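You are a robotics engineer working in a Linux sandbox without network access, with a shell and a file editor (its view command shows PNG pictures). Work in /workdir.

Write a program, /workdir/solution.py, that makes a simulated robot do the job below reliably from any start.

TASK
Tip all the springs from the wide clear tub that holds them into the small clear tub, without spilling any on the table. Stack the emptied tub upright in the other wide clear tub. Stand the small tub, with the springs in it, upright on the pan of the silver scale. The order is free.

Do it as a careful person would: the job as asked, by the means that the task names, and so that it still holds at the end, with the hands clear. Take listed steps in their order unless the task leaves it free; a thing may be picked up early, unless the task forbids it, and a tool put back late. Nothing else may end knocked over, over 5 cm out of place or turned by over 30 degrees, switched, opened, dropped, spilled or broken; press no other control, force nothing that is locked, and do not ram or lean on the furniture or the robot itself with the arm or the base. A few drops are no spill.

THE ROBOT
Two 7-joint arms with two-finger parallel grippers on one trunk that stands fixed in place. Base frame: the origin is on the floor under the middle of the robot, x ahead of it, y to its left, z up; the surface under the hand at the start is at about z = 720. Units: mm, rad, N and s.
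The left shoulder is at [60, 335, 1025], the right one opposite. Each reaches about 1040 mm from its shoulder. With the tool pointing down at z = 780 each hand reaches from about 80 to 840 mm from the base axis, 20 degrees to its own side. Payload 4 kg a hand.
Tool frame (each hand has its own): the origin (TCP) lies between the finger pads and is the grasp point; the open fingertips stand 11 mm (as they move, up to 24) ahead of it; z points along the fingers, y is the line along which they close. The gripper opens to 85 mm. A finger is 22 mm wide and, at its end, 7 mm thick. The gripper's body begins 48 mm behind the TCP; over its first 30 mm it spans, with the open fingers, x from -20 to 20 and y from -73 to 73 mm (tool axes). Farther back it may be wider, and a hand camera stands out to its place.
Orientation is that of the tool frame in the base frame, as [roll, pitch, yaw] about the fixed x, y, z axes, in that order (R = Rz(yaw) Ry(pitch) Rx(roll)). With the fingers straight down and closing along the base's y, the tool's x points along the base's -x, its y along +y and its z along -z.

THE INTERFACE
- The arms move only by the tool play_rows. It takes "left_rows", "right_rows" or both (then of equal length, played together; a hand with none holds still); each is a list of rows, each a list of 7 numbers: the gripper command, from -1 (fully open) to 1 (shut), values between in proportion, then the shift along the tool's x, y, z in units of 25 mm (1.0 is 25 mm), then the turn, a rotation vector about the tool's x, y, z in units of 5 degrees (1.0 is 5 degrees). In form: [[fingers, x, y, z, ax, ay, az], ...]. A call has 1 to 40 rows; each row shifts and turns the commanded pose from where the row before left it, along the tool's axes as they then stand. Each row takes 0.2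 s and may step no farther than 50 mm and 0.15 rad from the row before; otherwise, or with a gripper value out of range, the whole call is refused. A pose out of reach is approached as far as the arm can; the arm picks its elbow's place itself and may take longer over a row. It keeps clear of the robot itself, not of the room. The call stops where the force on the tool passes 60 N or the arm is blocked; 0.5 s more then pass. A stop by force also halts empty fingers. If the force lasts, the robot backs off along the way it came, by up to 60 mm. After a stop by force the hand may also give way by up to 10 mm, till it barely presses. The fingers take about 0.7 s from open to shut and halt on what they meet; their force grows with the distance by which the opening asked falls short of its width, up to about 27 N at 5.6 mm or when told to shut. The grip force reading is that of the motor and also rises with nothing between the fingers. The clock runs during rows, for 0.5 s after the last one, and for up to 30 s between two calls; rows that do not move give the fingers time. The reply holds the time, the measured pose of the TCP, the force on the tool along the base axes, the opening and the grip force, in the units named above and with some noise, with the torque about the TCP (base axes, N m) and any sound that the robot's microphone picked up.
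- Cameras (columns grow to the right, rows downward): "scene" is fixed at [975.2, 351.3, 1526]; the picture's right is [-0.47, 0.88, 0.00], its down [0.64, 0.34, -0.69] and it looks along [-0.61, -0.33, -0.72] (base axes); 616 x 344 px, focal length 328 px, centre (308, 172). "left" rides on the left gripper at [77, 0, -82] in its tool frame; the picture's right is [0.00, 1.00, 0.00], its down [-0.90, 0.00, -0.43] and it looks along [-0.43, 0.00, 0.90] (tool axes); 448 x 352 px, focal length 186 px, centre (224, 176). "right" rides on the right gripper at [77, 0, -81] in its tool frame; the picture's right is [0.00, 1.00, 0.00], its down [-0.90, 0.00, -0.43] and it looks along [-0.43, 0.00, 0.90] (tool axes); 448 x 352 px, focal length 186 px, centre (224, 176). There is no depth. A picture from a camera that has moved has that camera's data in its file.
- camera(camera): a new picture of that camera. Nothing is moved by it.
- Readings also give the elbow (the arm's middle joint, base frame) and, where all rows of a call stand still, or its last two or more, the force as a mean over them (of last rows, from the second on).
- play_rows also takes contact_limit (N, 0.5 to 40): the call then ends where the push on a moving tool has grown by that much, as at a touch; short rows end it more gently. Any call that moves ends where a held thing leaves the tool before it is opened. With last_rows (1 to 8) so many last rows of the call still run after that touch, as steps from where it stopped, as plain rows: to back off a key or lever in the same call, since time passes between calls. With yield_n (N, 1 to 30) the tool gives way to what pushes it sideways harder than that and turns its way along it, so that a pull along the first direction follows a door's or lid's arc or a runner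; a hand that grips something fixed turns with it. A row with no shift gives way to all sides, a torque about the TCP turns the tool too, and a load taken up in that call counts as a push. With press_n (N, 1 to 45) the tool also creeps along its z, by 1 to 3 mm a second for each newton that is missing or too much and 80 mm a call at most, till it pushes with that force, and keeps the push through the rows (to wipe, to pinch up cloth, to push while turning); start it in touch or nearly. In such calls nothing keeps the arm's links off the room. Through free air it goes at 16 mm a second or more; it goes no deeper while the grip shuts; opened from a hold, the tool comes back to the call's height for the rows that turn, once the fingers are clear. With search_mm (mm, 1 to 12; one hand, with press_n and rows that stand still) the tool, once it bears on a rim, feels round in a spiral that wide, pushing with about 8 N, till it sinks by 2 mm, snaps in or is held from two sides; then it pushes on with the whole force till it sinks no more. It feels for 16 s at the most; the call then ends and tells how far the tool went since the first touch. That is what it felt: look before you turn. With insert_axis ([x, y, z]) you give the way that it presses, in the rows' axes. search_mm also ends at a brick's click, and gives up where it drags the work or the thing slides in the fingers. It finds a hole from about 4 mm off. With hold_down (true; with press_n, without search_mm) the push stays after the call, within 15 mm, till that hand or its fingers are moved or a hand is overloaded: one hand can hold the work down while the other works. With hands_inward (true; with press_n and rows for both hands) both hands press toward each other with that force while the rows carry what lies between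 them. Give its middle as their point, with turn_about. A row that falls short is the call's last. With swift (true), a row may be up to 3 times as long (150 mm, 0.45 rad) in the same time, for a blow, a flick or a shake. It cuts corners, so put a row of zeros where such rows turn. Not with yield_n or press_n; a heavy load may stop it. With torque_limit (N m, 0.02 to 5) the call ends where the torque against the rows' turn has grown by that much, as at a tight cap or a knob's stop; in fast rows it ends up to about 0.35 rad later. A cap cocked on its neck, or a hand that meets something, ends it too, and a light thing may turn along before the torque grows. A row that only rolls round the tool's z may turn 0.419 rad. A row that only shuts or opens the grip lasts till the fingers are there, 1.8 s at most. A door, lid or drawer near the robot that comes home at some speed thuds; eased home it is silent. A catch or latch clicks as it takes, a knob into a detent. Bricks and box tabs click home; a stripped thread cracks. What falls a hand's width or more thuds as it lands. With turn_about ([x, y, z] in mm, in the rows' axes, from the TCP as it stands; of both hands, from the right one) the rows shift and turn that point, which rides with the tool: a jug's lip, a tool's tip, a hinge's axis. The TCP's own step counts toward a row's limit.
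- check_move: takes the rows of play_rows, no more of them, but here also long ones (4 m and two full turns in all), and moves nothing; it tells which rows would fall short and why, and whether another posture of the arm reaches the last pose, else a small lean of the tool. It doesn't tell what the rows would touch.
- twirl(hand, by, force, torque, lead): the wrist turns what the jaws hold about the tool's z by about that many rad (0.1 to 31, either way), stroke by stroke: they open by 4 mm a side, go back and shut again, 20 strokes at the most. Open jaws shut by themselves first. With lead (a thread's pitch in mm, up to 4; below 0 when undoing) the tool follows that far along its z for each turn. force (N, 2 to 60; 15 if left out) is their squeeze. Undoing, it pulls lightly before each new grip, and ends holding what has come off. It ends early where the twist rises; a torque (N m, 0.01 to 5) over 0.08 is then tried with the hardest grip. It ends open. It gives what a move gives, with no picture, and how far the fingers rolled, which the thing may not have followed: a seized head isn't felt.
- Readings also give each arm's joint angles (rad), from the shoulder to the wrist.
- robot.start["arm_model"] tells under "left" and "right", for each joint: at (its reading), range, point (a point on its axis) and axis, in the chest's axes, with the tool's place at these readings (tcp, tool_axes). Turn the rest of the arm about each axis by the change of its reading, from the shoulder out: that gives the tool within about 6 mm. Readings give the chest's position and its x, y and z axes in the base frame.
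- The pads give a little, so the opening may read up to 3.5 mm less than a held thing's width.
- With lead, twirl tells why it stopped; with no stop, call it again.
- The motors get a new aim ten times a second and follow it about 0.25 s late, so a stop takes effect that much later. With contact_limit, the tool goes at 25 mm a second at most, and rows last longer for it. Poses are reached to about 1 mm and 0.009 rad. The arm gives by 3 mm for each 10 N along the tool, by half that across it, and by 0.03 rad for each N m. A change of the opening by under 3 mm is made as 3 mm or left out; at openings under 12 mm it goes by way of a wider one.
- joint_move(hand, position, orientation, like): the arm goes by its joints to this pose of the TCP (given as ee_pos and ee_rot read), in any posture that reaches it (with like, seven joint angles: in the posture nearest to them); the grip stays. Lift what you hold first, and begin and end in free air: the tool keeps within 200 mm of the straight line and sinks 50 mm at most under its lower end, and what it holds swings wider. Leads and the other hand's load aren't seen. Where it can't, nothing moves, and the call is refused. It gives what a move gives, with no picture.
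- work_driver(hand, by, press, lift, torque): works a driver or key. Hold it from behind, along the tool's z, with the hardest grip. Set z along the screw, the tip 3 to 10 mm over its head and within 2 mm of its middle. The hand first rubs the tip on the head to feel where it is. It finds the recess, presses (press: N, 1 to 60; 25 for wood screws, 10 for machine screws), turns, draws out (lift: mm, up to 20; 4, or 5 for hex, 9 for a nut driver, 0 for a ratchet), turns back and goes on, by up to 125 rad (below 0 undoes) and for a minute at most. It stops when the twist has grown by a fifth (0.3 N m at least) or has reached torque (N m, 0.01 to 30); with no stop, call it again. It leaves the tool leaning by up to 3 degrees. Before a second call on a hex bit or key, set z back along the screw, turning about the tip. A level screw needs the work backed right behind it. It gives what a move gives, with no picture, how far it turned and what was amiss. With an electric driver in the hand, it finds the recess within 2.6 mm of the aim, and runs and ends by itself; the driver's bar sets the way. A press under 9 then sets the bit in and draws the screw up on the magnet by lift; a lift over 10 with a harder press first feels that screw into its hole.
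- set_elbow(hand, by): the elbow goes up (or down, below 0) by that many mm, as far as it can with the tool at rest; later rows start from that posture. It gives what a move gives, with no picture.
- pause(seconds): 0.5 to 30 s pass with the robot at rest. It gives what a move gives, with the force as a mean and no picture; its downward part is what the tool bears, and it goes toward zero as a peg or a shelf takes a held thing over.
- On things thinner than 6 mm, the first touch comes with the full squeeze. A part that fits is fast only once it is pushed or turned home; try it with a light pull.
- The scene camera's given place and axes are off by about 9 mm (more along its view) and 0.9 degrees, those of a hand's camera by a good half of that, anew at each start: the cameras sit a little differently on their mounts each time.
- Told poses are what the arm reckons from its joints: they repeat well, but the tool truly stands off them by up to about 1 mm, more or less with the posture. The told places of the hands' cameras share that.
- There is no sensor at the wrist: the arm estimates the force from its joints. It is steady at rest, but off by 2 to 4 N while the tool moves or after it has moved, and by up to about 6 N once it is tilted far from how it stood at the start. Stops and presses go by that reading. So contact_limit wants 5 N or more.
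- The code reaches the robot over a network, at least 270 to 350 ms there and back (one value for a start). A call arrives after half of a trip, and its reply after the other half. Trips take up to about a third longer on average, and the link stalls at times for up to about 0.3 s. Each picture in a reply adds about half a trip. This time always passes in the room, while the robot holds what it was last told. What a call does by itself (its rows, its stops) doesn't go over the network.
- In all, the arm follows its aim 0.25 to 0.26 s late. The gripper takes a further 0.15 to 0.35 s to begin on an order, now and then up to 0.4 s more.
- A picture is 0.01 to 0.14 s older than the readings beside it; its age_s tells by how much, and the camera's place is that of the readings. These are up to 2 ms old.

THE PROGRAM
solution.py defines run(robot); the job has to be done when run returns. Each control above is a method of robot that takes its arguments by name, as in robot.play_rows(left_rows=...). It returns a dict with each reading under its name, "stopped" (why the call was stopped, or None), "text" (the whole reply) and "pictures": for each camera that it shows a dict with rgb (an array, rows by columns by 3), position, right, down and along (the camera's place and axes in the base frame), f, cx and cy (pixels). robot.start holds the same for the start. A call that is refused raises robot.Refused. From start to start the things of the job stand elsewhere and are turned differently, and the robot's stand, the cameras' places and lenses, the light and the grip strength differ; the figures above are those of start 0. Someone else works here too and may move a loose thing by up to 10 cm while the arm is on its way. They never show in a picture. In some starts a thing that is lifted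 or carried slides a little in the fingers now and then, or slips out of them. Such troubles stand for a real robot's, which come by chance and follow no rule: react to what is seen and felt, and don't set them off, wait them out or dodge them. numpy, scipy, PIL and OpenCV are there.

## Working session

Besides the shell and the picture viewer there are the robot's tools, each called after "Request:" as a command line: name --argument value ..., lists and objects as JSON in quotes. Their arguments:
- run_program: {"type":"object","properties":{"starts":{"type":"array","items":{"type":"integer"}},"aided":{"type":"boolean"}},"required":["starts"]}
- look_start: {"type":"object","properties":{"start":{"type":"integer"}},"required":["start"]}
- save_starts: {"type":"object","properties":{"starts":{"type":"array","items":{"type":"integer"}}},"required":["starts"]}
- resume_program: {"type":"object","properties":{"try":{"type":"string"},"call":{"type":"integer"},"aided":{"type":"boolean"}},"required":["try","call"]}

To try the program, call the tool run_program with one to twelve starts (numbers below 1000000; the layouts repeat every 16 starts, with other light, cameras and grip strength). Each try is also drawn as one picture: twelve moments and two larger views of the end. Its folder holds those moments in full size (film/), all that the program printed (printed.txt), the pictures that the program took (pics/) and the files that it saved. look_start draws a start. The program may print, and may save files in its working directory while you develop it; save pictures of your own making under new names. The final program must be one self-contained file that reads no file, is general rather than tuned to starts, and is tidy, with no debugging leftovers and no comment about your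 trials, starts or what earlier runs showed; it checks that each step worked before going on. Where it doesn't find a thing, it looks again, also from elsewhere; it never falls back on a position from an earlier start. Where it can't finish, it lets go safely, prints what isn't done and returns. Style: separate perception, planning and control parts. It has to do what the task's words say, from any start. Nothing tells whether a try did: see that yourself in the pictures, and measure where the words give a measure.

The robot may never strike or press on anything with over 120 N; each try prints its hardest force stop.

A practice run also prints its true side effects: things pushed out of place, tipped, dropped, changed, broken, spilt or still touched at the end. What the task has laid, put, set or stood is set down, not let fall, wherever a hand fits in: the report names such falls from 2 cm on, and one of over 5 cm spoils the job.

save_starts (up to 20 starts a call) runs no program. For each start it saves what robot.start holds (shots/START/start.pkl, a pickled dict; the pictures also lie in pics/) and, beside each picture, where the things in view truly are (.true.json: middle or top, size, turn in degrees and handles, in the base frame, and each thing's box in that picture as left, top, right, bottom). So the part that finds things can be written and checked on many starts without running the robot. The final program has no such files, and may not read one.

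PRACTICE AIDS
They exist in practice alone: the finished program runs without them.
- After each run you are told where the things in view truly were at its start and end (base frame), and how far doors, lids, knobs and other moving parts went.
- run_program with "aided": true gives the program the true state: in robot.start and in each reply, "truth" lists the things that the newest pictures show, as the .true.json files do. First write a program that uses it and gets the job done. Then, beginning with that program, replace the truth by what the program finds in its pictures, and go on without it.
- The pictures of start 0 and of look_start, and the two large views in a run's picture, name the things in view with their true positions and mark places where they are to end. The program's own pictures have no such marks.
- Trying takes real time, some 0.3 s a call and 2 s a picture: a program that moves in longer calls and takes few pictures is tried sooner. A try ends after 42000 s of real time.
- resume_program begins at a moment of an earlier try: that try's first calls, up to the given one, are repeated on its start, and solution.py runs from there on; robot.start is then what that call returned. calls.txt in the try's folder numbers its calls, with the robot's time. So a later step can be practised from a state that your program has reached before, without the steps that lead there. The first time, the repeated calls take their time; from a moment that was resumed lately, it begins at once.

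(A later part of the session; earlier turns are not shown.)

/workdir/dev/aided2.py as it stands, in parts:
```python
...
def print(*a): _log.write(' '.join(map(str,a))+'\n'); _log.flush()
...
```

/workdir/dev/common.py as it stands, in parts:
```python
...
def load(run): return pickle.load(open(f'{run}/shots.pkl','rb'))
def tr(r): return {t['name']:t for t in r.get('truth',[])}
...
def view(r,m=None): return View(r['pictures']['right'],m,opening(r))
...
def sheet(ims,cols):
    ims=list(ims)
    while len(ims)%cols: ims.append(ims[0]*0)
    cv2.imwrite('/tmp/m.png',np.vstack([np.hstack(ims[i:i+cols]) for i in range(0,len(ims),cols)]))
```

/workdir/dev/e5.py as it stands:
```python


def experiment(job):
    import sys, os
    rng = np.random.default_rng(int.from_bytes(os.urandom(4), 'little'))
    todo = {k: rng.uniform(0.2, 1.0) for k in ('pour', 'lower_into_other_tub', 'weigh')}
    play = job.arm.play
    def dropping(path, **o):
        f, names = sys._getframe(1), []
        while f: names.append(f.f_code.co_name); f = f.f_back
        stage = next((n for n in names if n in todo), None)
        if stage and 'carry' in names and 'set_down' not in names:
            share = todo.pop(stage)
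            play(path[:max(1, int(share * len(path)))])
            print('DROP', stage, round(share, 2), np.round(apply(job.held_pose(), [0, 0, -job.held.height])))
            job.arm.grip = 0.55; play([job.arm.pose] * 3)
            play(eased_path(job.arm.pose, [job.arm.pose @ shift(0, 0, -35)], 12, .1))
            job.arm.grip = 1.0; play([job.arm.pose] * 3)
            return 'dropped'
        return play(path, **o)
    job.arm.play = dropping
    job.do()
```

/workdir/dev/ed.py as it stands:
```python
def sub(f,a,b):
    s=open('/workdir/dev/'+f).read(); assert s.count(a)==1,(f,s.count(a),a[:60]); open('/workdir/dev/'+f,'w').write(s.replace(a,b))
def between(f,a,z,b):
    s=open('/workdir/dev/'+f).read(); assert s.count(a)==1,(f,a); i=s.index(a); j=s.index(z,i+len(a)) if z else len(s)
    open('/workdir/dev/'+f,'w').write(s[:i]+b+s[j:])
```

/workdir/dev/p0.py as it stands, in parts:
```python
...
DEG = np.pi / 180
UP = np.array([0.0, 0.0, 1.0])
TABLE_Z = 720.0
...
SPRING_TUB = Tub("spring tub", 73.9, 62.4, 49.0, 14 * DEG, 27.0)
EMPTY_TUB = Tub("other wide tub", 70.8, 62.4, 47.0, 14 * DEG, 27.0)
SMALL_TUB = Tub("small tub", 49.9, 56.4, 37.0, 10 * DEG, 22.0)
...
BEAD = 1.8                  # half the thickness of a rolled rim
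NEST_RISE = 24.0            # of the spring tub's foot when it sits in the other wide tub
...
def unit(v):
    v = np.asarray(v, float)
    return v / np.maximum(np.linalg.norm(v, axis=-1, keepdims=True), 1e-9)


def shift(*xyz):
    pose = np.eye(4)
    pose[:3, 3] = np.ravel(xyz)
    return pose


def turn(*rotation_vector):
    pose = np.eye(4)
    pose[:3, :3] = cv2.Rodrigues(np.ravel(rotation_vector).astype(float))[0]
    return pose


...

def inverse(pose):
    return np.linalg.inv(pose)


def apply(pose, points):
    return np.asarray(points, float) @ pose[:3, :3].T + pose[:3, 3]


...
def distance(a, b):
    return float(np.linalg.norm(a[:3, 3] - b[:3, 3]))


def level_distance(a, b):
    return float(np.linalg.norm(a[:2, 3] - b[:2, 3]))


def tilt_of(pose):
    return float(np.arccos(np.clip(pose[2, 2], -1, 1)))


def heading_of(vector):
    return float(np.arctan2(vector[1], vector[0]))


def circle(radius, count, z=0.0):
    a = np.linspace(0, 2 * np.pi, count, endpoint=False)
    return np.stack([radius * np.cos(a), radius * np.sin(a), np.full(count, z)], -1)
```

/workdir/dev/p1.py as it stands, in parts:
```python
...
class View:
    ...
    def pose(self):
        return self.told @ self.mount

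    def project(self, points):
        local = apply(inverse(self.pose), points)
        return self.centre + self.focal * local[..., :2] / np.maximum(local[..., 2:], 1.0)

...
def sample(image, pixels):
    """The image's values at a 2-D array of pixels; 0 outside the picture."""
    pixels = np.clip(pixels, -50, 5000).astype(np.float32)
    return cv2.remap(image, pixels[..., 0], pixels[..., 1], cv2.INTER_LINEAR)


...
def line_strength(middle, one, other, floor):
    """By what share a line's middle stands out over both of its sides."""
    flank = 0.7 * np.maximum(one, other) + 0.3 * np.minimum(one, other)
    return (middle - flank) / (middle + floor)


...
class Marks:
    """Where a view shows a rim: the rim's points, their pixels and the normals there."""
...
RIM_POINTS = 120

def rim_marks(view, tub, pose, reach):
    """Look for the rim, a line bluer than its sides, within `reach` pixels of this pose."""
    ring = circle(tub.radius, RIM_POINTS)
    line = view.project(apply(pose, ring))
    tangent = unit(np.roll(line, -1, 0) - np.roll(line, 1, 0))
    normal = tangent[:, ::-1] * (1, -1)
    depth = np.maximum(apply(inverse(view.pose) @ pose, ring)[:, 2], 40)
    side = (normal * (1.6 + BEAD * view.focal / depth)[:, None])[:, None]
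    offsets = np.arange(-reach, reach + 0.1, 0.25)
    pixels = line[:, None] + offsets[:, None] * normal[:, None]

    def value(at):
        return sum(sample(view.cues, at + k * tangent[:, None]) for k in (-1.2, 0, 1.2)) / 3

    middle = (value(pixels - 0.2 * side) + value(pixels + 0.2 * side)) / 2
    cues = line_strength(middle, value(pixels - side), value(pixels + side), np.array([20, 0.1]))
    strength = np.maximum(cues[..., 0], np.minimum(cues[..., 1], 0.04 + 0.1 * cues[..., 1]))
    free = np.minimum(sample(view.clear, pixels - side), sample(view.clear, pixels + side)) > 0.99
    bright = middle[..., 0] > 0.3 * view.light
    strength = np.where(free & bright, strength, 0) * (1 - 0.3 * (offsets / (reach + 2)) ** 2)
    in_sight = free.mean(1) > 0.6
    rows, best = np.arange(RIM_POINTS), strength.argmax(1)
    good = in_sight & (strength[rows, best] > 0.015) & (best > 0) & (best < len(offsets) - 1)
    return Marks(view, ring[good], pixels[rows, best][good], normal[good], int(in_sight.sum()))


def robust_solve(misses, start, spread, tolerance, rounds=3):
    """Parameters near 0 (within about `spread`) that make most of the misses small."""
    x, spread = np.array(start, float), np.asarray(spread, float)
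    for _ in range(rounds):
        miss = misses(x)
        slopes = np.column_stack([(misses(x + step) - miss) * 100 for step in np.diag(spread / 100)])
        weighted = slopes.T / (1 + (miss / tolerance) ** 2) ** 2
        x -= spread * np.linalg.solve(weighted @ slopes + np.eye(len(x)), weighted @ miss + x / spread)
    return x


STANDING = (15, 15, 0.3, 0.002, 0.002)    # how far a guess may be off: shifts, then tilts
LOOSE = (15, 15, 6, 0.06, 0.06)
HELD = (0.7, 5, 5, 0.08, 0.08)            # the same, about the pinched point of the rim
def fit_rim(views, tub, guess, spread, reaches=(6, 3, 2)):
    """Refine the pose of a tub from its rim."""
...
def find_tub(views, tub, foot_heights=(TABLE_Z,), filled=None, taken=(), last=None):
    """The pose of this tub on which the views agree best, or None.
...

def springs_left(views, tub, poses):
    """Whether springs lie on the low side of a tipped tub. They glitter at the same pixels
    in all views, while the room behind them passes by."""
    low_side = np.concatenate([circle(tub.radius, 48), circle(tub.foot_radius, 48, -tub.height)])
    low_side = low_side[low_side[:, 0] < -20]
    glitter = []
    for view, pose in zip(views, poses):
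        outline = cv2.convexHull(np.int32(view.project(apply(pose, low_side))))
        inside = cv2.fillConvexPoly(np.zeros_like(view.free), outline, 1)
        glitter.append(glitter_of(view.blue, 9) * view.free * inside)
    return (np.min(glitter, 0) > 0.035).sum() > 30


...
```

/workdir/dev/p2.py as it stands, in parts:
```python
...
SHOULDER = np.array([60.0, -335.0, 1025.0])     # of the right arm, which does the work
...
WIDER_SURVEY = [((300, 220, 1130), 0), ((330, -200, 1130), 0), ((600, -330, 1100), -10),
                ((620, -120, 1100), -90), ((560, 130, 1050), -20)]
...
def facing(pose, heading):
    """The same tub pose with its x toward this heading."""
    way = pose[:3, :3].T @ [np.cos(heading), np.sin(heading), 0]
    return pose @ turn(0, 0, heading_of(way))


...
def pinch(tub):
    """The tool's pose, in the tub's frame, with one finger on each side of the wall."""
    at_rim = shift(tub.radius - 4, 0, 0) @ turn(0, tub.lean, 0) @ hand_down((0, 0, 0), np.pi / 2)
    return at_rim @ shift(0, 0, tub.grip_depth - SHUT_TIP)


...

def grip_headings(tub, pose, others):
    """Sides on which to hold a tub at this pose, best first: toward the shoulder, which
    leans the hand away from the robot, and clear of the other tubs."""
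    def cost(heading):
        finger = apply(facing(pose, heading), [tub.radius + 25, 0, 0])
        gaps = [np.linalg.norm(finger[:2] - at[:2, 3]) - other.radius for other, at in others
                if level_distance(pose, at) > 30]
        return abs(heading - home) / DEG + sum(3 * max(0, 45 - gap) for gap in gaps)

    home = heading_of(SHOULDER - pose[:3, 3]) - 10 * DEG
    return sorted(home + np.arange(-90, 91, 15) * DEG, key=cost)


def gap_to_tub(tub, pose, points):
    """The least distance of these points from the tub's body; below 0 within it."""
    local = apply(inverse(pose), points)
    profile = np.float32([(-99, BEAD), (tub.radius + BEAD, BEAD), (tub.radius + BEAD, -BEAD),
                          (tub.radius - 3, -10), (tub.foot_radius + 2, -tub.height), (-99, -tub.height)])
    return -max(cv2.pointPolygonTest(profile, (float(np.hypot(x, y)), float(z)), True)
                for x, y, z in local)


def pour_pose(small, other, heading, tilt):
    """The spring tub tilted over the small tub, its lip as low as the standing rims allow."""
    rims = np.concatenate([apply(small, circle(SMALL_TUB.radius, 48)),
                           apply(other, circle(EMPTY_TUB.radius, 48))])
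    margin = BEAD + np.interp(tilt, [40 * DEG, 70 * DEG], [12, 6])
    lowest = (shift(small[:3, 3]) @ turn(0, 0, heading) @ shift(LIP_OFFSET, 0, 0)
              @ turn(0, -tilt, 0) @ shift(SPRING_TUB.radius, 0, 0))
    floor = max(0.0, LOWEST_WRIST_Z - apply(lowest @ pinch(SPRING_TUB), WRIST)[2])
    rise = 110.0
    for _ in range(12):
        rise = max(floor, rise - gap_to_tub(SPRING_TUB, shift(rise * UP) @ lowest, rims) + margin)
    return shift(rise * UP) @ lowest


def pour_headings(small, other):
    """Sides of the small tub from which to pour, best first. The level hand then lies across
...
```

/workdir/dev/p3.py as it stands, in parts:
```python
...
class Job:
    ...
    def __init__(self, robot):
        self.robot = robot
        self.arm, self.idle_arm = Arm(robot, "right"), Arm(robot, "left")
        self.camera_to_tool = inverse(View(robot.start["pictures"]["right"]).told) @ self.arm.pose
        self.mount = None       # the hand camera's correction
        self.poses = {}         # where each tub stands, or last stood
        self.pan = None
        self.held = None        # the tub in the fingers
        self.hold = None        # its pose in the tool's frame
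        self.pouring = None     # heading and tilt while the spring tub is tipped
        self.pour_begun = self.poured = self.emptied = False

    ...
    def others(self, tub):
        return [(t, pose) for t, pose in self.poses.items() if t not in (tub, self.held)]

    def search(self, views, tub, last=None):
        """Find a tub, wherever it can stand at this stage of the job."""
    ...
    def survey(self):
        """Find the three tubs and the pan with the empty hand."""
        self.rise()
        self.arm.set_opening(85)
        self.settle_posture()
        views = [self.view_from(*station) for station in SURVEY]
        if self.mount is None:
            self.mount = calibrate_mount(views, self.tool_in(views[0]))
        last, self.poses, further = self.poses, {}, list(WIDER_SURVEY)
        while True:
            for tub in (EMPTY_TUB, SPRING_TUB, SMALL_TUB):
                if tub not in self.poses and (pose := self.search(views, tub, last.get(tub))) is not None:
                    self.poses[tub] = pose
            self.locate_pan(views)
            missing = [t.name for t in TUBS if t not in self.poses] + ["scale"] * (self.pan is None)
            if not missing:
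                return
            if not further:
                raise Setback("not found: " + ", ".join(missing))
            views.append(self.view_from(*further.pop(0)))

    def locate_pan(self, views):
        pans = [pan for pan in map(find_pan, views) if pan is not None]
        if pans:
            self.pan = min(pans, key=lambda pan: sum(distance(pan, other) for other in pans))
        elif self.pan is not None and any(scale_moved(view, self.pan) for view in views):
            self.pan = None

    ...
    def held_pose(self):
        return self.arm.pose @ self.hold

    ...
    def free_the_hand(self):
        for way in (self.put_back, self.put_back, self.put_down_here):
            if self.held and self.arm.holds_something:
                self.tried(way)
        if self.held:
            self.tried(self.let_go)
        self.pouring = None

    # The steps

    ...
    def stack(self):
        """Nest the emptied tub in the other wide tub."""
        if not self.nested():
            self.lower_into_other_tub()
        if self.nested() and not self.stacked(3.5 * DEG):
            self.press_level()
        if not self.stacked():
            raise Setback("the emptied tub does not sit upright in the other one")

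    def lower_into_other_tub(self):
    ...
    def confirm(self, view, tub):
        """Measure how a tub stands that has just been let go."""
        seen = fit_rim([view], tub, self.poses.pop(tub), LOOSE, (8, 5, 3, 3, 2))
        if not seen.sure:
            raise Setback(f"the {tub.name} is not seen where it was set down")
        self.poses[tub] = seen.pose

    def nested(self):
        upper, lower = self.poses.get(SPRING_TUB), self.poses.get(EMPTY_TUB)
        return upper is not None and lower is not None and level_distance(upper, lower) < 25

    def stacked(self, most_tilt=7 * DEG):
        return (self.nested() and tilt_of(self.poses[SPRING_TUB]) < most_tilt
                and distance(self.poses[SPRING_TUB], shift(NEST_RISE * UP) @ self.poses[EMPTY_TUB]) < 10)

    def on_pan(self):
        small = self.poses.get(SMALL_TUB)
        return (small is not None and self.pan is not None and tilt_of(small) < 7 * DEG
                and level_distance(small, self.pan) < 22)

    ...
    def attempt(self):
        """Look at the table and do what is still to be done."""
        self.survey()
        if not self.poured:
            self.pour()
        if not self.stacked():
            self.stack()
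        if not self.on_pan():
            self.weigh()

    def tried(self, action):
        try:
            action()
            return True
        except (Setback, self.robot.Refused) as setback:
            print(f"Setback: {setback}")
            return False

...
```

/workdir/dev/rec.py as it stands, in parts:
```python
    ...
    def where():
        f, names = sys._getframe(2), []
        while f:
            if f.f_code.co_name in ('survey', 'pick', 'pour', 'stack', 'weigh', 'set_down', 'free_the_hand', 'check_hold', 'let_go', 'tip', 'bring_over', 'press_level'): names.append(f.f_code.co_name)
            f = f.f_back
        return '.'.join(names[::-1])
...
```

View /tmp/m.png

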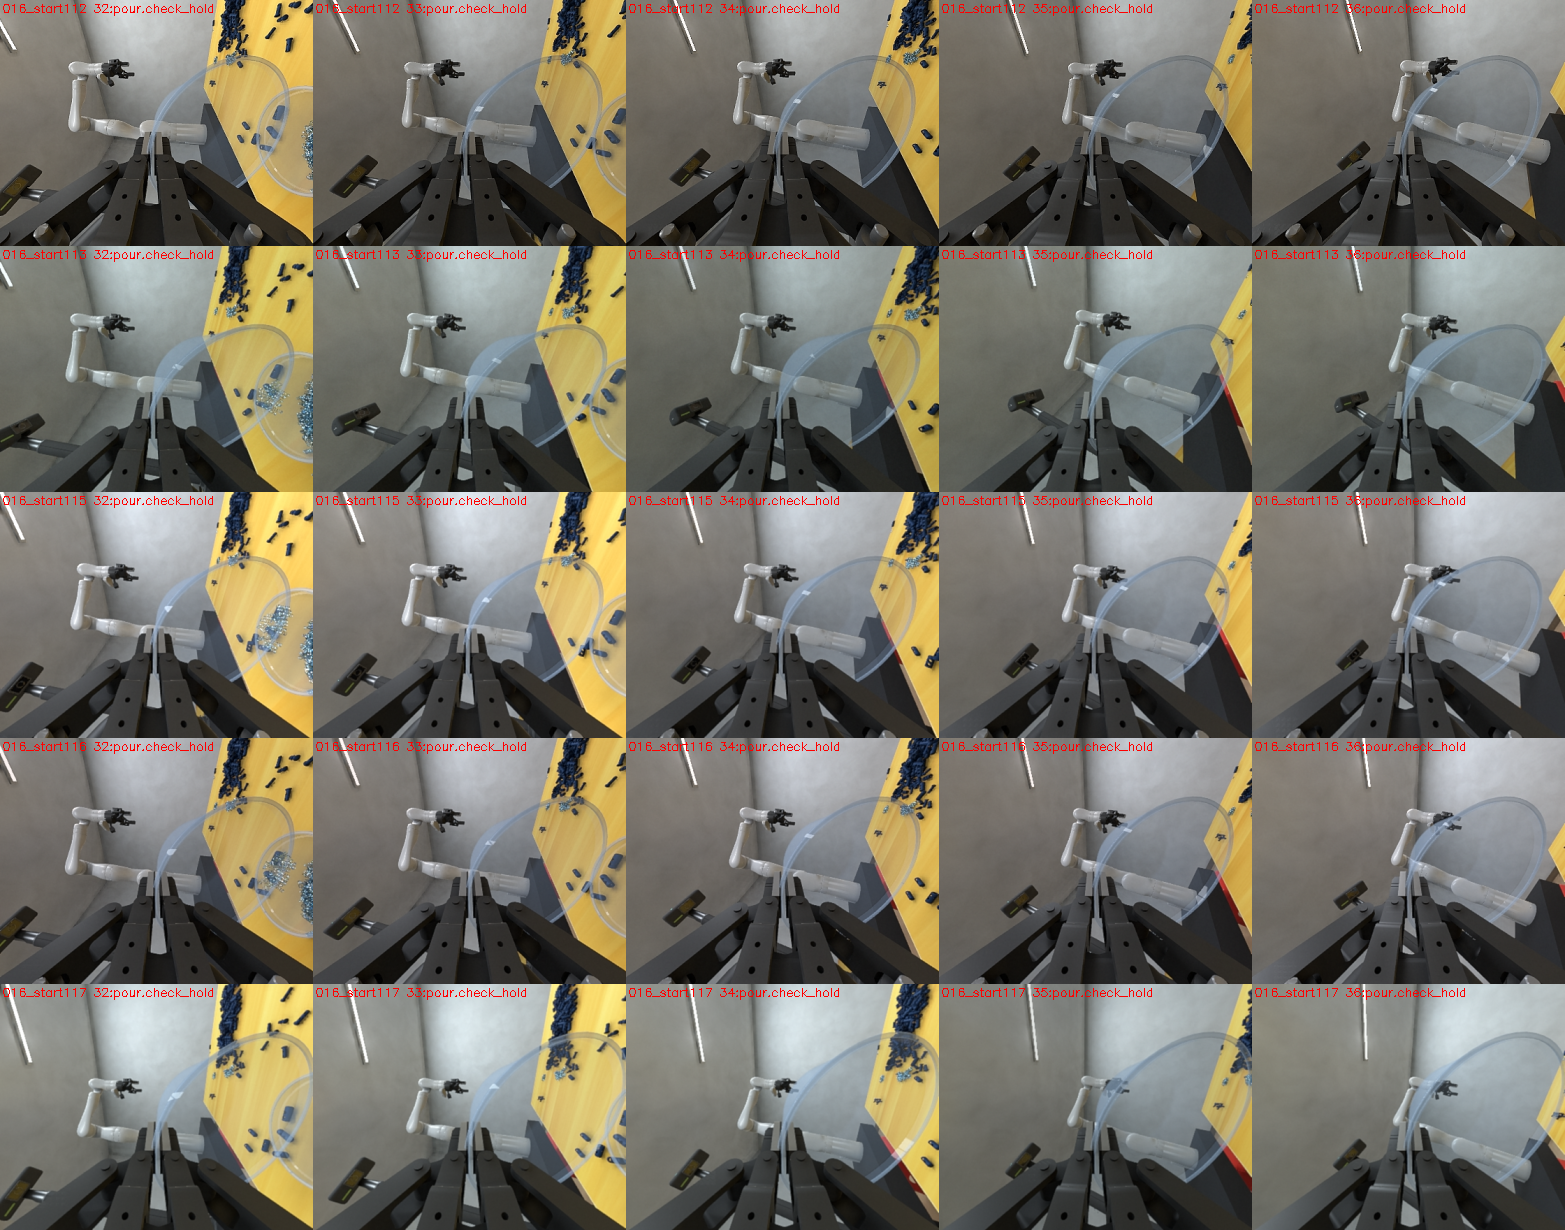

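```bash
cd /workdir/dev && mkdir -p bak && cp p0.py p1.py p2.py p3.py bak/ && cat ed.py && python3 - <<'EOF'
s=open('p1.py').read()
old=s[s.index('def rim_marks('):s.index('def robust_solve(')]
new='''def rim_strength(view, pixels, tangent, side):
    """How much these pixels look like a rim, a line bluer than its sides, and whether they
    are in sight. `side` leads from the line's middle to beside it."""
    def value(at):
        return sum(sample(view.cues, at + k * tangent) for k in (-1.2, 0, 1.2)) / 3

    middle = (value(pixels - 0.2 * side) + value(pixels + 0.2 * side)) / 2
    cues = line_strength(middle, value(pixels - side), value(pixels + side), np.array([20, 0.1]))
    strength = np.maximum(cues[..., 0], np.minimum(cues[..., 1], 0.04 + 0.1 * cues[..., 1]))
    free = np.minimum(sample(view.clear, pixels - side), sample(view.clear, pixels + side)) > 0.99
    bright = middle[..., 0] > 0.3 * view.light
    return np.where(free & bright, strength, 0), free


def rim_marks(view, tub, pose, reach):
    """Look for the rim within `reach` pixels of this pose."""
    ring = circle(tub.radius, RIM_POINTS)
    line = view.project(apply(pose, ring))
    tangent = unit(np.roll(line, -1, 0) - np.roll(line, 1, 0))
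    normal = tangent[:, ::-1] * (1, -1)
    depth = np.maximum(apply(inverse(view.pose) @ pose, ring)[:, 2], 40)
    side = normal * (1.6 + BEAD * view.focal / depth)[:, None]
    offsets = np.arange(-reach, reach + 0.1, 0.25)
    pixels = line[:, None] + offsets[:, None] * normal[:, None]
    strength, free = rim_strength(view, pixels, tangent[:, None], side[:, None])
    strength *= 1 - 0.3 * (offsets / (reach + 2)) ** 2
    in_sight = free.mean(1) > 0.6
    rows, best = np.arange(RIM_POINTS), strength.argmax(1)
    good = in_sight & (strength[rows, best] > 0.015) & (best > 0) & (best < len(offsets) - 1)
    return Marks(view, ring[good], pixels[rows, best][good], normal[good], int(in_sight.sum()))


'''
open('p1.py','w').write(s.replace(old,new))
EOF
cat > surveys.py <<'EOF'
from common import *
def surveys(pattern):
    for run in sorted(glob.glob(pattern)):
        if not os.path.exists(run+'/shots.pkl'): continue
        S=load(run); mount=next((r['mount'] for r in S if r.get('mount') is not None),None)
        i=0
        while i<len(S):
            if S[i]['label']=='survey':
                j=i
                while j<len(S) and S[j]['label']=='survey' and j-i<5: j+=1
                T={}
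                for r in S[i:j]: T.update(tr(r))
                yield run[8:],i,[view(r,mount) for r in S[i:j]],T
                while j<len(S) and S[j]['label']=='survey': j+=1
                i=j
            else: i+=1
EOF
cat > t8.py <<'EOF'
from surveys import *
def rim_map(view):
    pixels=np.float32(np.dstack(np.indices(view.blue.shape)[::-1]))
    ways=np.float32(circle(1.0,12)[:6,:2])
    return np.max([rim_strength(view,pixels,w,2.7*w[::-1]*(1,-1))[0] for w in ways],0)
ims=[]
for run,i,V,T in surveys('../runs/016_start11[257]'):
    if i!=37: continue
    for v in V[:3]: ims.append(cv2.resize(v.rgb[...,::-1].astype(np.uint8),None,fx=.6,fy=.6,interpolation=cv2.INTER_AREA))
    for v in V[:3]:
        m=rim_map(v); ims.append(cv2.resize(cv2.cvtColor(np.uint8(np.clip(m/0.06,0,1)*255),cv2.COLOR_GRAY2BGR),None,fx=.6,fy=.6,interpolation=cv2.INTER_AREA))
sheet(ims,6)
EOF
time python3 t8.py
```

```text
def sub(f,a,b):
    s=open('/workdir/dev/'+f).read(); assert s.count(a)==1,(f,s.count(a),a[:60]); open('/workdir/dev/'+f,'w').write(s.replace(a,b))
def between(f,a,z,b):
    s=open('/workdir/dev/'+f).read(); assert s.count(a)==1,(f,a); i=s.index(a); j=s.index(z,i+len(a)) if z else len(s)
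    open('/workdir/dev/'+f,'w').write(s[:i]+b+s[j:])
real	0m2.772s
user	0m2.866s
sys	0m0.339s
```

View /tmp/m.png

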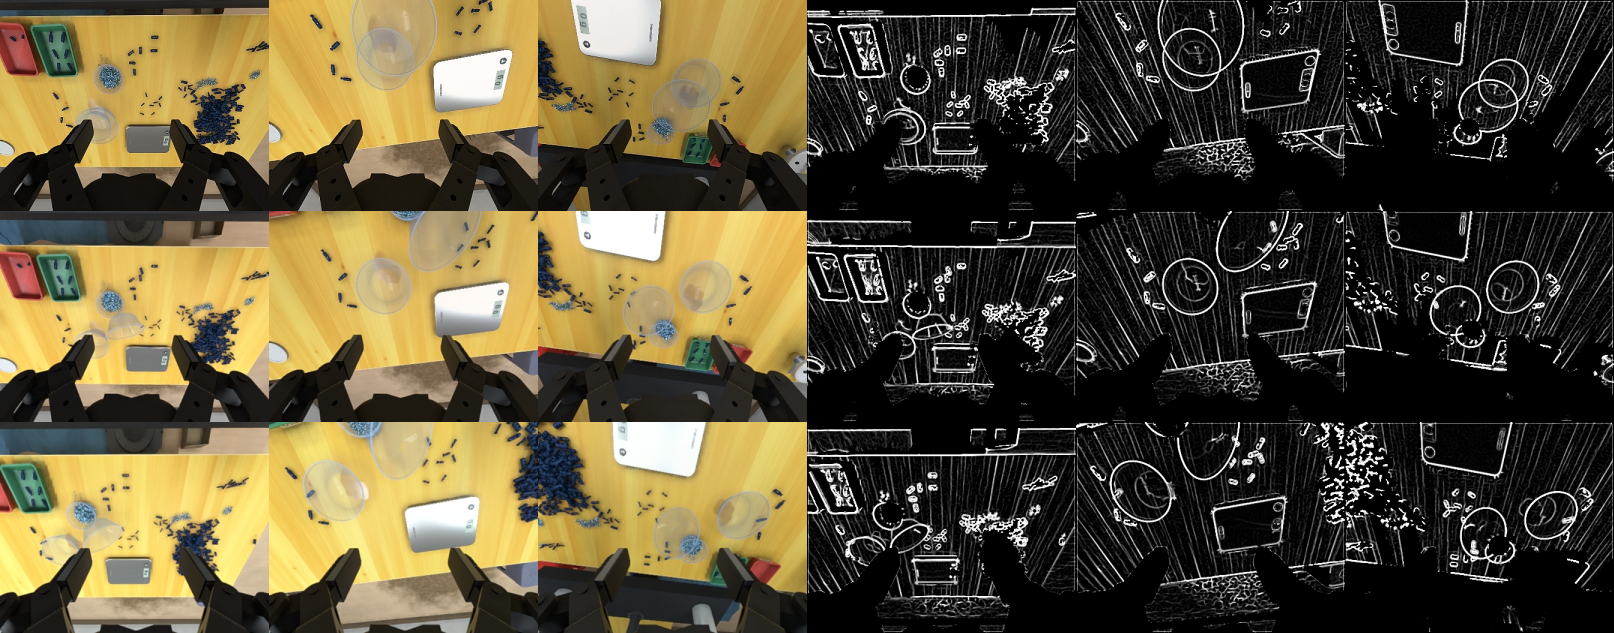

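```bash
cd /workdir/dev && cat > new1.py <<'EOF'
def confirmations(views, tub, pose):
    """How many of the views show this tub's rim at this pose."""
    fits = [fit_rim([view], tub, pose, KNOWN, (3, 2)) for view in views]
    return sum(seen.sure and distance(seen.pose, pose) < 6 for seen in fits)


def rim_votes(views, points):
    """For each point, how well the views agree that it lies on a rim, from 0 to 1."""
    votes, seen = 0, 0
    for view in views:
        pixels = np.float32(np.dstack(np.indices(view.blue.shape)[::-1]))
        strength = np.max([rim_strength(view, pixels, way[:2], 2.7 * np.cross(way, UP)[:2])[0]
                           for way in circle(1.0, 12)[:6]], 0)
        at = view.project(points.reshape(len(points), -1, 3))
        votes += sample(np.clip(strength / 0.04 - 0.5, 0, 1), at)
        seen += sample(view.clear, at)
    return (votes / np.maximum(seen, 2.5)).reshape(points.shape[:-1])


def find_fallen(views, tub, near, others):
    """The pose of a tub that leans or rests on something near this pose, or None. Rings are
    laid through triples of points at which the views agree on a rim that is none of `others`."""
    step, corner = 3.0, np.array([near[0, 3] - 180, near[1, 3] - 180, TABLE_Z + 12])
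    points = corner + step * np.moveaxis(np.indices((120, 120, 48)), 0, -1)
    votes = rim_votes(views, points)
    for other, pose in others:
        x, y, z = np.moveaxis(apply(inverse(pose), points), -1, 0)
        votes[np.hypot(np.hypot(x, y) - other.radius, z) < 10] = 0
    likeliest = points.reshape(-1, 3)[np.argsort(votes.ravel())[-4000:]]
    a, b, c = np.random.default_rng(0).choice(likeliest, (3, 200000))
    u, v = b - a, c - a
    normal = np.cross(u, v)
    uu, vv, nn = ((w ** 2).sum(1, keepdims=True) for w in (u, v, normal))
    to_middle = np.cross(uu * v - vv * u, normal) / (2 * nn + 1)
    fitting = np.abs(np.linalg.norm(to_middle, axis=1) - tub.radius) < 2.5
    ring = circle(tub.radius, 48)

    def score(pose):
        cells = np.rint((apply(pose, ring) - corner) / step).astype(int)
        return votes.ravel()[np.ravel_multi_index(cells.T, votes.shape, "clip")].mean()

    guesses = [leaning(middle, axis * np.sign(axis[2]))
               for middle, axis in zip((a + to_middle)[fitting], unit(normal[fitting]))]
    for guess in sorted(guesses, key=score, reverse=True)[:8]:
        pose = fit_rim(views, tub, guess, LOOSE, (4, 3, 2)).pose
        if confirmations(views, tub, pose) >= 2:
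            return pose
    return None


EOF
cat > t9.py <<'EOF'
from surveys import *
import time
KNOWN=(3,3,1,0.01,0.01)
def leaning(position, axis):
    return shift(position) @ turn(unit(np.cross(UP, axis)) * np.arccos(np.clip(axis[2], -1, 1)))
exec(open('new1.py').read())
for run,i,V,T in surveys(sys.argv[1]):
    if i==0: continue
    oth=[]
    for tub in (EMPTY_TUB,SMALL_TUB):
        t=T.get([k for k,v in NAMES.items() if v is tub][0])
        if t: oth.append((tub,shift(t['centre'][0],t['centre'][1],t['centre'][2]-t['size'][2]/2+tub.height)))
    t=T['clear spring tub']; t0=time.time()
    P=find_fallen(V,SPRING_TUB,shift(np.array(t['centre'])+[-30,30,0]),oth)
    print(run,i,t['centre'],t['tilt'],None if P is None else (err(P,SPRING_TUB,t),confirmations(V,SPRING_TUB,P)),[confirmations(V,*o) for o in oth],round(time.time()-t0,1))
EOF
time python3 t9.py '../runs/016*'
```

```text
016_start112 10 [352.0, 73.0, 751.0] 0 ((array([0.6 , 0.36, 1.52]), 0.5869244327246691), np.int64(3)) [5, np.int64(4)] 1.7
016_start112 37 [531.0, -129.0, 813.0] 0 ((array([0.31, 0.46, 0.72]), 0.4955115989578786), 5) [5, np.int64(2)] 1.5
016_start112 43 [572.0, -160.0, 794.0] 34 ((array([-0.71,  0.69,  0.37]), -0.4654677608451081), np.int64(4)) [5, np.int64(2)] 1.3
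016_start112 49 [572.0, -160.0, 794.0] 34 ((array([-1.16,  0.73,  0.28]), -0.46832593210316276), np.int64(4)) [5, np.int64(2)] 1.4
016_start112 55 [571.0, -160.0, 794.0] 34 ((array([-0.84,  1.21,  0.6 ]), -0.3320249059891083), np.int64(4)) [5, np.int64(2)] 1.3
016_start113 10 [384.0, 108.0, 751.0] 0 ((array([ 0.87, -0.93,  0.88]), 0.3895419333718863), np.int64(4)) [5, 4] 1.4
016_start113 37 [582.0, -109.0, 813.0] 0 ((array([-0.17, -0.9 ,  0.86]), 0.22868421499893427), 5) [5, 4] 1.3
016_start113 43 [626.0, -131.0, 795.0] 37 ((array([-0.5 , -0.28, -0.44]), -0.38754396301301597), np.int64(4)) [np.int64(4), 4] 1.3
016_start113 58 [625.0, -130.0, 795.0] 37 ((array([-0.47, -0.67, -0.66]), -0.38930815495054816), np.int64(4)) [5, 4] 1.3
016_start114 10 [372.0, 151.0, 751.0] 0 ((array([ 0.68, -0.1 ,  1.56]), 0.5397407734896725), np.int64(3)) [5, 4] 1.8
016_start114 37 [623.0, -170.0, 775.0] 2 ((array([ 1.31, -1.78,  0.94]), 0.3707916857428075), 5) [5, np.int64(4)] 1.4
016_start114 47 [623.0, -170.0, 775.0] 2 ((array([ 1.29, -1.82,  0.93]), 0.33091403639171535), 5) [5, np.int64(3)] 1.5
016_start115 10 [370.0, 124.0, 751.0] 0 ((array([ 0.9 , -0.6 ,  0.04]), 0.6111395256177544), np.int64(4)) [5, 4] 1.4
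016_start115 37 [513.0, -38.0, 776.0] 41 ((array([-0.3 , -0.56, -0.58]), -0.2622546341554042), 5) [5, 4] 1.4
016_start115 43 [513.0, -38.0, 776.0] 41 ((array([-0.34, -0.69, -0.69]), -0.24048241326952535), 5) [5, np.int64(4)] 1.3
016_start115 49 [513.0, -38.0, 776.0] 41 ((array([-0.27, -0.57, -0.78]), -0.23191171722015724), 5) [5, np.int64(4)] 1.3
016_start115 55 [513.0, -38.0, 776.0] 41 ((array([-0.41, -0.58, -0.47]), -0.15552954533892915), 5) [5, 4] 1.3
016_start116 10 [331.0, 206.0, 751.0] 0 ((array([-0.42, -0.31,  0.98]), 0.48806787550958786), np.int64(2)) [5, 4] 1.6
016_start116 37 [607.0, -103.0, 813.0] 0 ((array([-0.14, -0.64,  0.97]), 0.2757440027142875), 5) [5, np.int64(4)] 1.2
016_start116 44 [607.0, -103.0, 813.0] 0 ((array([-0.14, -0.74,  1.04]), 0.25088717848539527), 5) [5, np.int64(4)] 1.2
016_start116 52 [607.0, -103.0, 813.0] 0 ((array([-0.12, -0.73,  0.85]), 0.3009200574215243), 5) [5, np.int64(4)] 1.2
016_start116 59 [607.0, -103.0, 813.0] 0 ((array([-0.14, -0.84,  0.88]), 0.3245728660676311), 5) [5, np.int64(4)] 1.1
016_start117 10 [334.0, 76.0, 751.0] 0 ((array([-0.15,  0.05,  0.99]), 0.3871839234467126), np.int64(3)) [5, 4] 1.4
016_start117 37 [493.0, -126.0, 778.0] 49 ((array([-0.14, -1.39,  0.98]), 0.024730507966502557), 5) [5, 3] 1.4
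016_start117 43 [493.0, -126.0, 778.0] 49 ((array([-0.12, -1.4 ,  0.86]), 0.02406270269458588), 5) [5, 3] 1.4
016_start117 49 [493.0, -126.0, 778.0] 49 ((array([-0.03, -1.49,  1.04]), 0.034234758503167484), 5) [5, 3] 1.3
016_start117 55 [493.0, -126.0, 778.0] 49 ((array([-0.01, -1.46,  1.22]), 0.12794950802809524), 5) [5, 3] 1.4
016_start118 10 [380.0, 169.0, 751.0] 0 ((array([1.05, 0.4 , 1.42]), 0.2854316524841986), np.int64(3)) [5, 5] 1.4
016_start118 37 [734.0, -205.0, 776.0] 6 ((array([ 0.21, -0.54,  1.74]), 0.2931253641024911), 5) [5, 4] 1.3
016_start118 47 [734.0, -205.0, 776.0] 6 ((array([ 0.2 , -0.42,  1.78]), 0.4651703356055821), 5) [5, np.int64(2)] 1.3
016_start119 10 [421.0, 29.0, 751.0] 0 ((array([ 1.41, -0.02,  0.29]), 0.448317486323083), 4) [5, 4] 1.5
016_start119 37 [478.0, -19.0, 751.0] 0 ((array([ 1.27, -0.54,  0.57]), 0.4145266894670309), 5) [5, 3] 1.4
016_start119 55 [569.0, -138.0, 775.0] 1 ((array([ 0.25, -0.05,  0.67]), 0.2704587743451219), 5) [5, np.int64(2)] 1.3
real	0m47.196s
user	0m49.793s
sys	0m4.101s
```

```bash
cd /workdir/dev && cat > t10.py <<'EOF'
from surveys import *
KNOWN=(3,3,1,0.01,0.01)
exec(open('new1.py').read())
out=[]
for run,i,V,T in surveys(sys.argv[1]):
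    if i: continue
    row=[];taken=[]
    for tub in (EMPTY_TUB,SPRING_TUB,SMALL_TUB):
        P=find_tub(V,tub,filled=tub is SPRING_TUB,taken=taken); 
        if P is None: row.append(-1); continue
        taken.append(P); row.append(int(confirmations(V,tub,P)))
    out.append(run[9:]+':'+''.join(map(str,row)))
print(' '.join(out))
EOF
for r in 013 014 015 016; do python3 t10.py "../runs/$r*" & done; wait
```

```text
112:514 113:524 114:534 115:524 116:534 117:534 118:535 119:524
40:435 41:434 42:523 43:534 44:524 45:522 46:534 47:524 48:514 49:524 50:534 55:524
100:534 101:534 102:435 103:524 104:435 105:534 106:523 107:334 108:524 109:522 110:534 111:524
22:535 24:535 27:434 29:522 32:524 33:534 34:534 35:524 36:534 37:534 38:535 39:524
```

```bash
cd /workdir/dev && python3 - <<'EOF'
from ed import *
sub('p0.py','''def inverse(pose):''','''def leaning(position, axis):
    """A pose at this position whose z lies along this axis."""
    return shift(position) @ turn(unit(np.cross(UP, axis)) * np.arccos(np.clip(axis[2], -1, 1)))


def inverse(pose):''')
sub('p1.py','''LOOSE = (15''','''KNOWN = (3, 3, 1, 0.01, 0.01)
LOOSE = (15''')
sub('p1.py','''def springs_left(''','''def confirmed(views, tub, pose):
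    """Whether two views, or the only one that has it in sight, show this rim at this pose."""
    fits = [fit_rim([view], tub, pose, KNOWN, (3, 2)) for view in views]
    agreeing = sum(seen.sure and distance(seen.pose, pose) < 6 for seen in fits)
    return agreeing >= np.clip(sum(seen.in_sight > 0.4 for seen in fits), 1, 2)


def rim_votes(views, points):
    """For each point, how well the views agree that it lies on a rim, from 0 to 1."""
    votes, seen = 0, 0
    for view in views:
        pixels = np.float32(np.dstack(np.indices(view.blue.shape)[::-1]))
        strength = np.max([rim_strength(view, pixels, way[:2], 2.7 * np.cross(way, UP)[:2])[0]
                           for way in circle(1.0, 12)[:6]], 0)
        at = view.project(points.reshape(len(points), -1, 3))
        votes += sample(np.clip(strength / 0.04 - 0.5, 0, 1), at)
        seen += sample(view.clear, at)
    return (votes / np.maximum(seen, 2.5)).reshape(points.shape[:-1])


def rings_through(points, radius):
    """Poses, z upward, of the rings of about this radius through many triples of the points."""
    a, b, c = np.random.default_rng(0).choice(points, (3, 200000))
    u, v = b - a, c - a
    normal = np.cross(u, v)
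    uu, vv, nn = ((w ** 2).sum(1, keepdims=True) for w in (u, v, normal))
    to_middle = np.cross(uu * v - vv * u, normal) / (2 * nn + 1)
    fitting = np.abs(np.linalg.norm(to_middle, axis=1) - radius) < 2.5
    axes = unit(np.where(normal[:, 2:] < 0, -normal, normal))
    return [leaning(*ring) for ring in zip((a + to_middle)[fitting], axes[fitting])]


def find_fallen(views, tub, near, others, step=3.0):
    """The pose of a tub that leans or rests on something near this pose, or None."""
    corner = np.array([near[0, 3] - 60 * step, near[1, 3] - 60 * step, TABLE_Z + 12])
    points = corner + step * np.moveaxis(np.indices((120, 120, 48)), 0, -1)
    votes = rim_votes(views, points)
    for other, pose in others:
        x, y, z = np.moveaxis(apply(inverse(pose), points), -1, 0)
        votes[np.hypot(np.hypot(x, y) - other.radius, z) < 10] = 0
    likeliest = points.reshape(-1, 3)[np.argsort(votes.ravel())[-4000:]]
    ring = circle(tub.radius, 48)

    def score(pose):
        cells = np.rint((apply(pose, ring) - corner) / step).astype(int)
        return votes.ravel()[np.ravel_multi_index(cells.T, votes.shape, "clip")].mean()

    for guess in sorted(rings_through(likeliest, tub.radius), key=score, reverse=True)[:8]:
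        pose = fit_rim(views, tub, guess, LOOSE, (4, 3, 2)).pose
        if score(pose) > 0.35 and confirmed(views, tub, pose):
            return pose
    return None


def springs_left(''')
between('p2.py','def grip_headings(','def pour_pose(','''def gap_to_tub(tub, pose, points):
    """The least distance of these points from the tub's body; below 0 within it."""
    local = apply(inverse(pose), points)
    profile = np.float32([(-99, BEAD), (tub.radius + BEAD, BEAD), (tub.radius + BEAD, -BEAD),
                          (tub.radius - 3, -10), (tub.foot_radius + 2, -tub.height), (-99, -tub.height)])
    return -max(cv2.pointPolygonTest(profile, (float(np.hypot(x, y)), float(z)), True)
                for x, y, z in local)


def grip_headings(tub, pose, others):
    """Sides on which to hold a tub at this pose, best first: toward the shoulder, which
    leans the hand away from the robot, clear of the other tubs, and from above."""
    def cost(heading):
        faced = facing(pose, heading)
        finger = apply(faced, [(tub.radius + 25, 0, z) for z in (-tub.grip_depth, 0, 6, 30)])
        gaps = [gap_to_tub(other, at, finger) for other, at in others if level_distance(pose, at) > 30]
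        slant = 180 - tilt_of(faced @ pinch(tub)) / DEG
        return abs(heading - home) / DEG + sum(3 * max(0, 43 - gap) for gap in gaps) + 8 * max(0, slant - 20)

    home = heading_of(SHOULDER - pose[:3, 3]) - 10 * DEG
    return sorted(home + np.arange(-150, 151, 15) * DEG, key=cost)


''')
sub('p3.py','''        self.pan = None
        self.held = None  ''','''        self.last_seen = {}     # where to look first for a tub that has to be found again
        self.pan = None
        self.held = None  ''')
sub('p3.py','''        last, self.poses, further = self.poses, {}, list(WIDER_SURVEY)
        while True:
            for tub in (EMPTY_TUB, SPRING_TUB, SMALL_TUB):
                if tub not in self.poses and (pose := self.search(views, tub, last.get(tub))) is not None:
                    self.poses[tub] = pose
''','''        self.last_seen.update(self.poses)
        self.poses, further = {}, list(WIDER_SURVEY)
        while True:
            self.locate_tubs(views)
''')
sub('p3.py','''    def locate_pan(self''','''    def locate_tubs(self, views):
        """Add the missing tubs that the views show standing, then those that have fallen."""
        for tub in (EMPTY_TUB, SPRING_TUB, SMALL_TUB):
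            if tub not in self.poses:
                pose = self.search(views, tub, self.last_seen.get(tub))
                if pose is not None and confirmed(views, tub, pose):
                    self.poses[tub] = pose
        for tub, last in self.last_seen.items():
            if tub not in self.poses:
                pose = find_fallen(views, tub, last, self.others(tub))
                if pose is not None:
                    self.poses[tub] = pose

    def locate_pan(self''')
sub('p3.py','''        if self.held:
            self.tried(self.let_go)
''','''        if self.held:
            self.last_seen[self.held] = self.held_pose()
            del self.poses[self.held]
            self.tried(self.let_go)
''')
sub('p3.py','''        seen = fit_rim([view], tub, self.poses.pop(tub), LOOSE, (8, 5, 3, 3, 2))
''','''        self.last_seen[tub] = self.poses.pop(tub)
        seen = fit_rim([view], tub, self.last_seen[tub], LOOSE, (8, 5, 3, 3, 2))
''')
between('p3.py','    def nested(self):','    def on_pan(self):','''    def stacked(self, most_tilt=7 * DEG, most_off=10):
        upper, lower = self.poses.get(SPRING_TUB), self.poses.get(EMPTY_TUB)
        return (upper is not None and lower is not None and tilt_of(upper) < most_tilt
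                and distance(upper, shift(NEST_RISE * UP) @ lower) < most_off)

    def nested(self):
        """Whether the spring tub sits in the other one, if not quite straight."""
        return self.stacked(14 * DEG, 22)

''')
sub('p3.py','''        if not self.stacked():
            self.stack()
        if not self.on_pan():''','''        self.stack()
        if not self.on_pan():''')
sub('e5.py',"todo = {k: rng.uniform(0.2, 1.0) for k in ('pour', 'lower_into_other_tub', 'weigh')}","todo = {'lower_into_other_tub': rng.choice([.3,.4,.45,.65,.7,.75,.8,.85]), 'weigh': rng.uniform(.6,.85)}")
EOF
./build.sh rec.py e5.py
```

```text
(no output)
```

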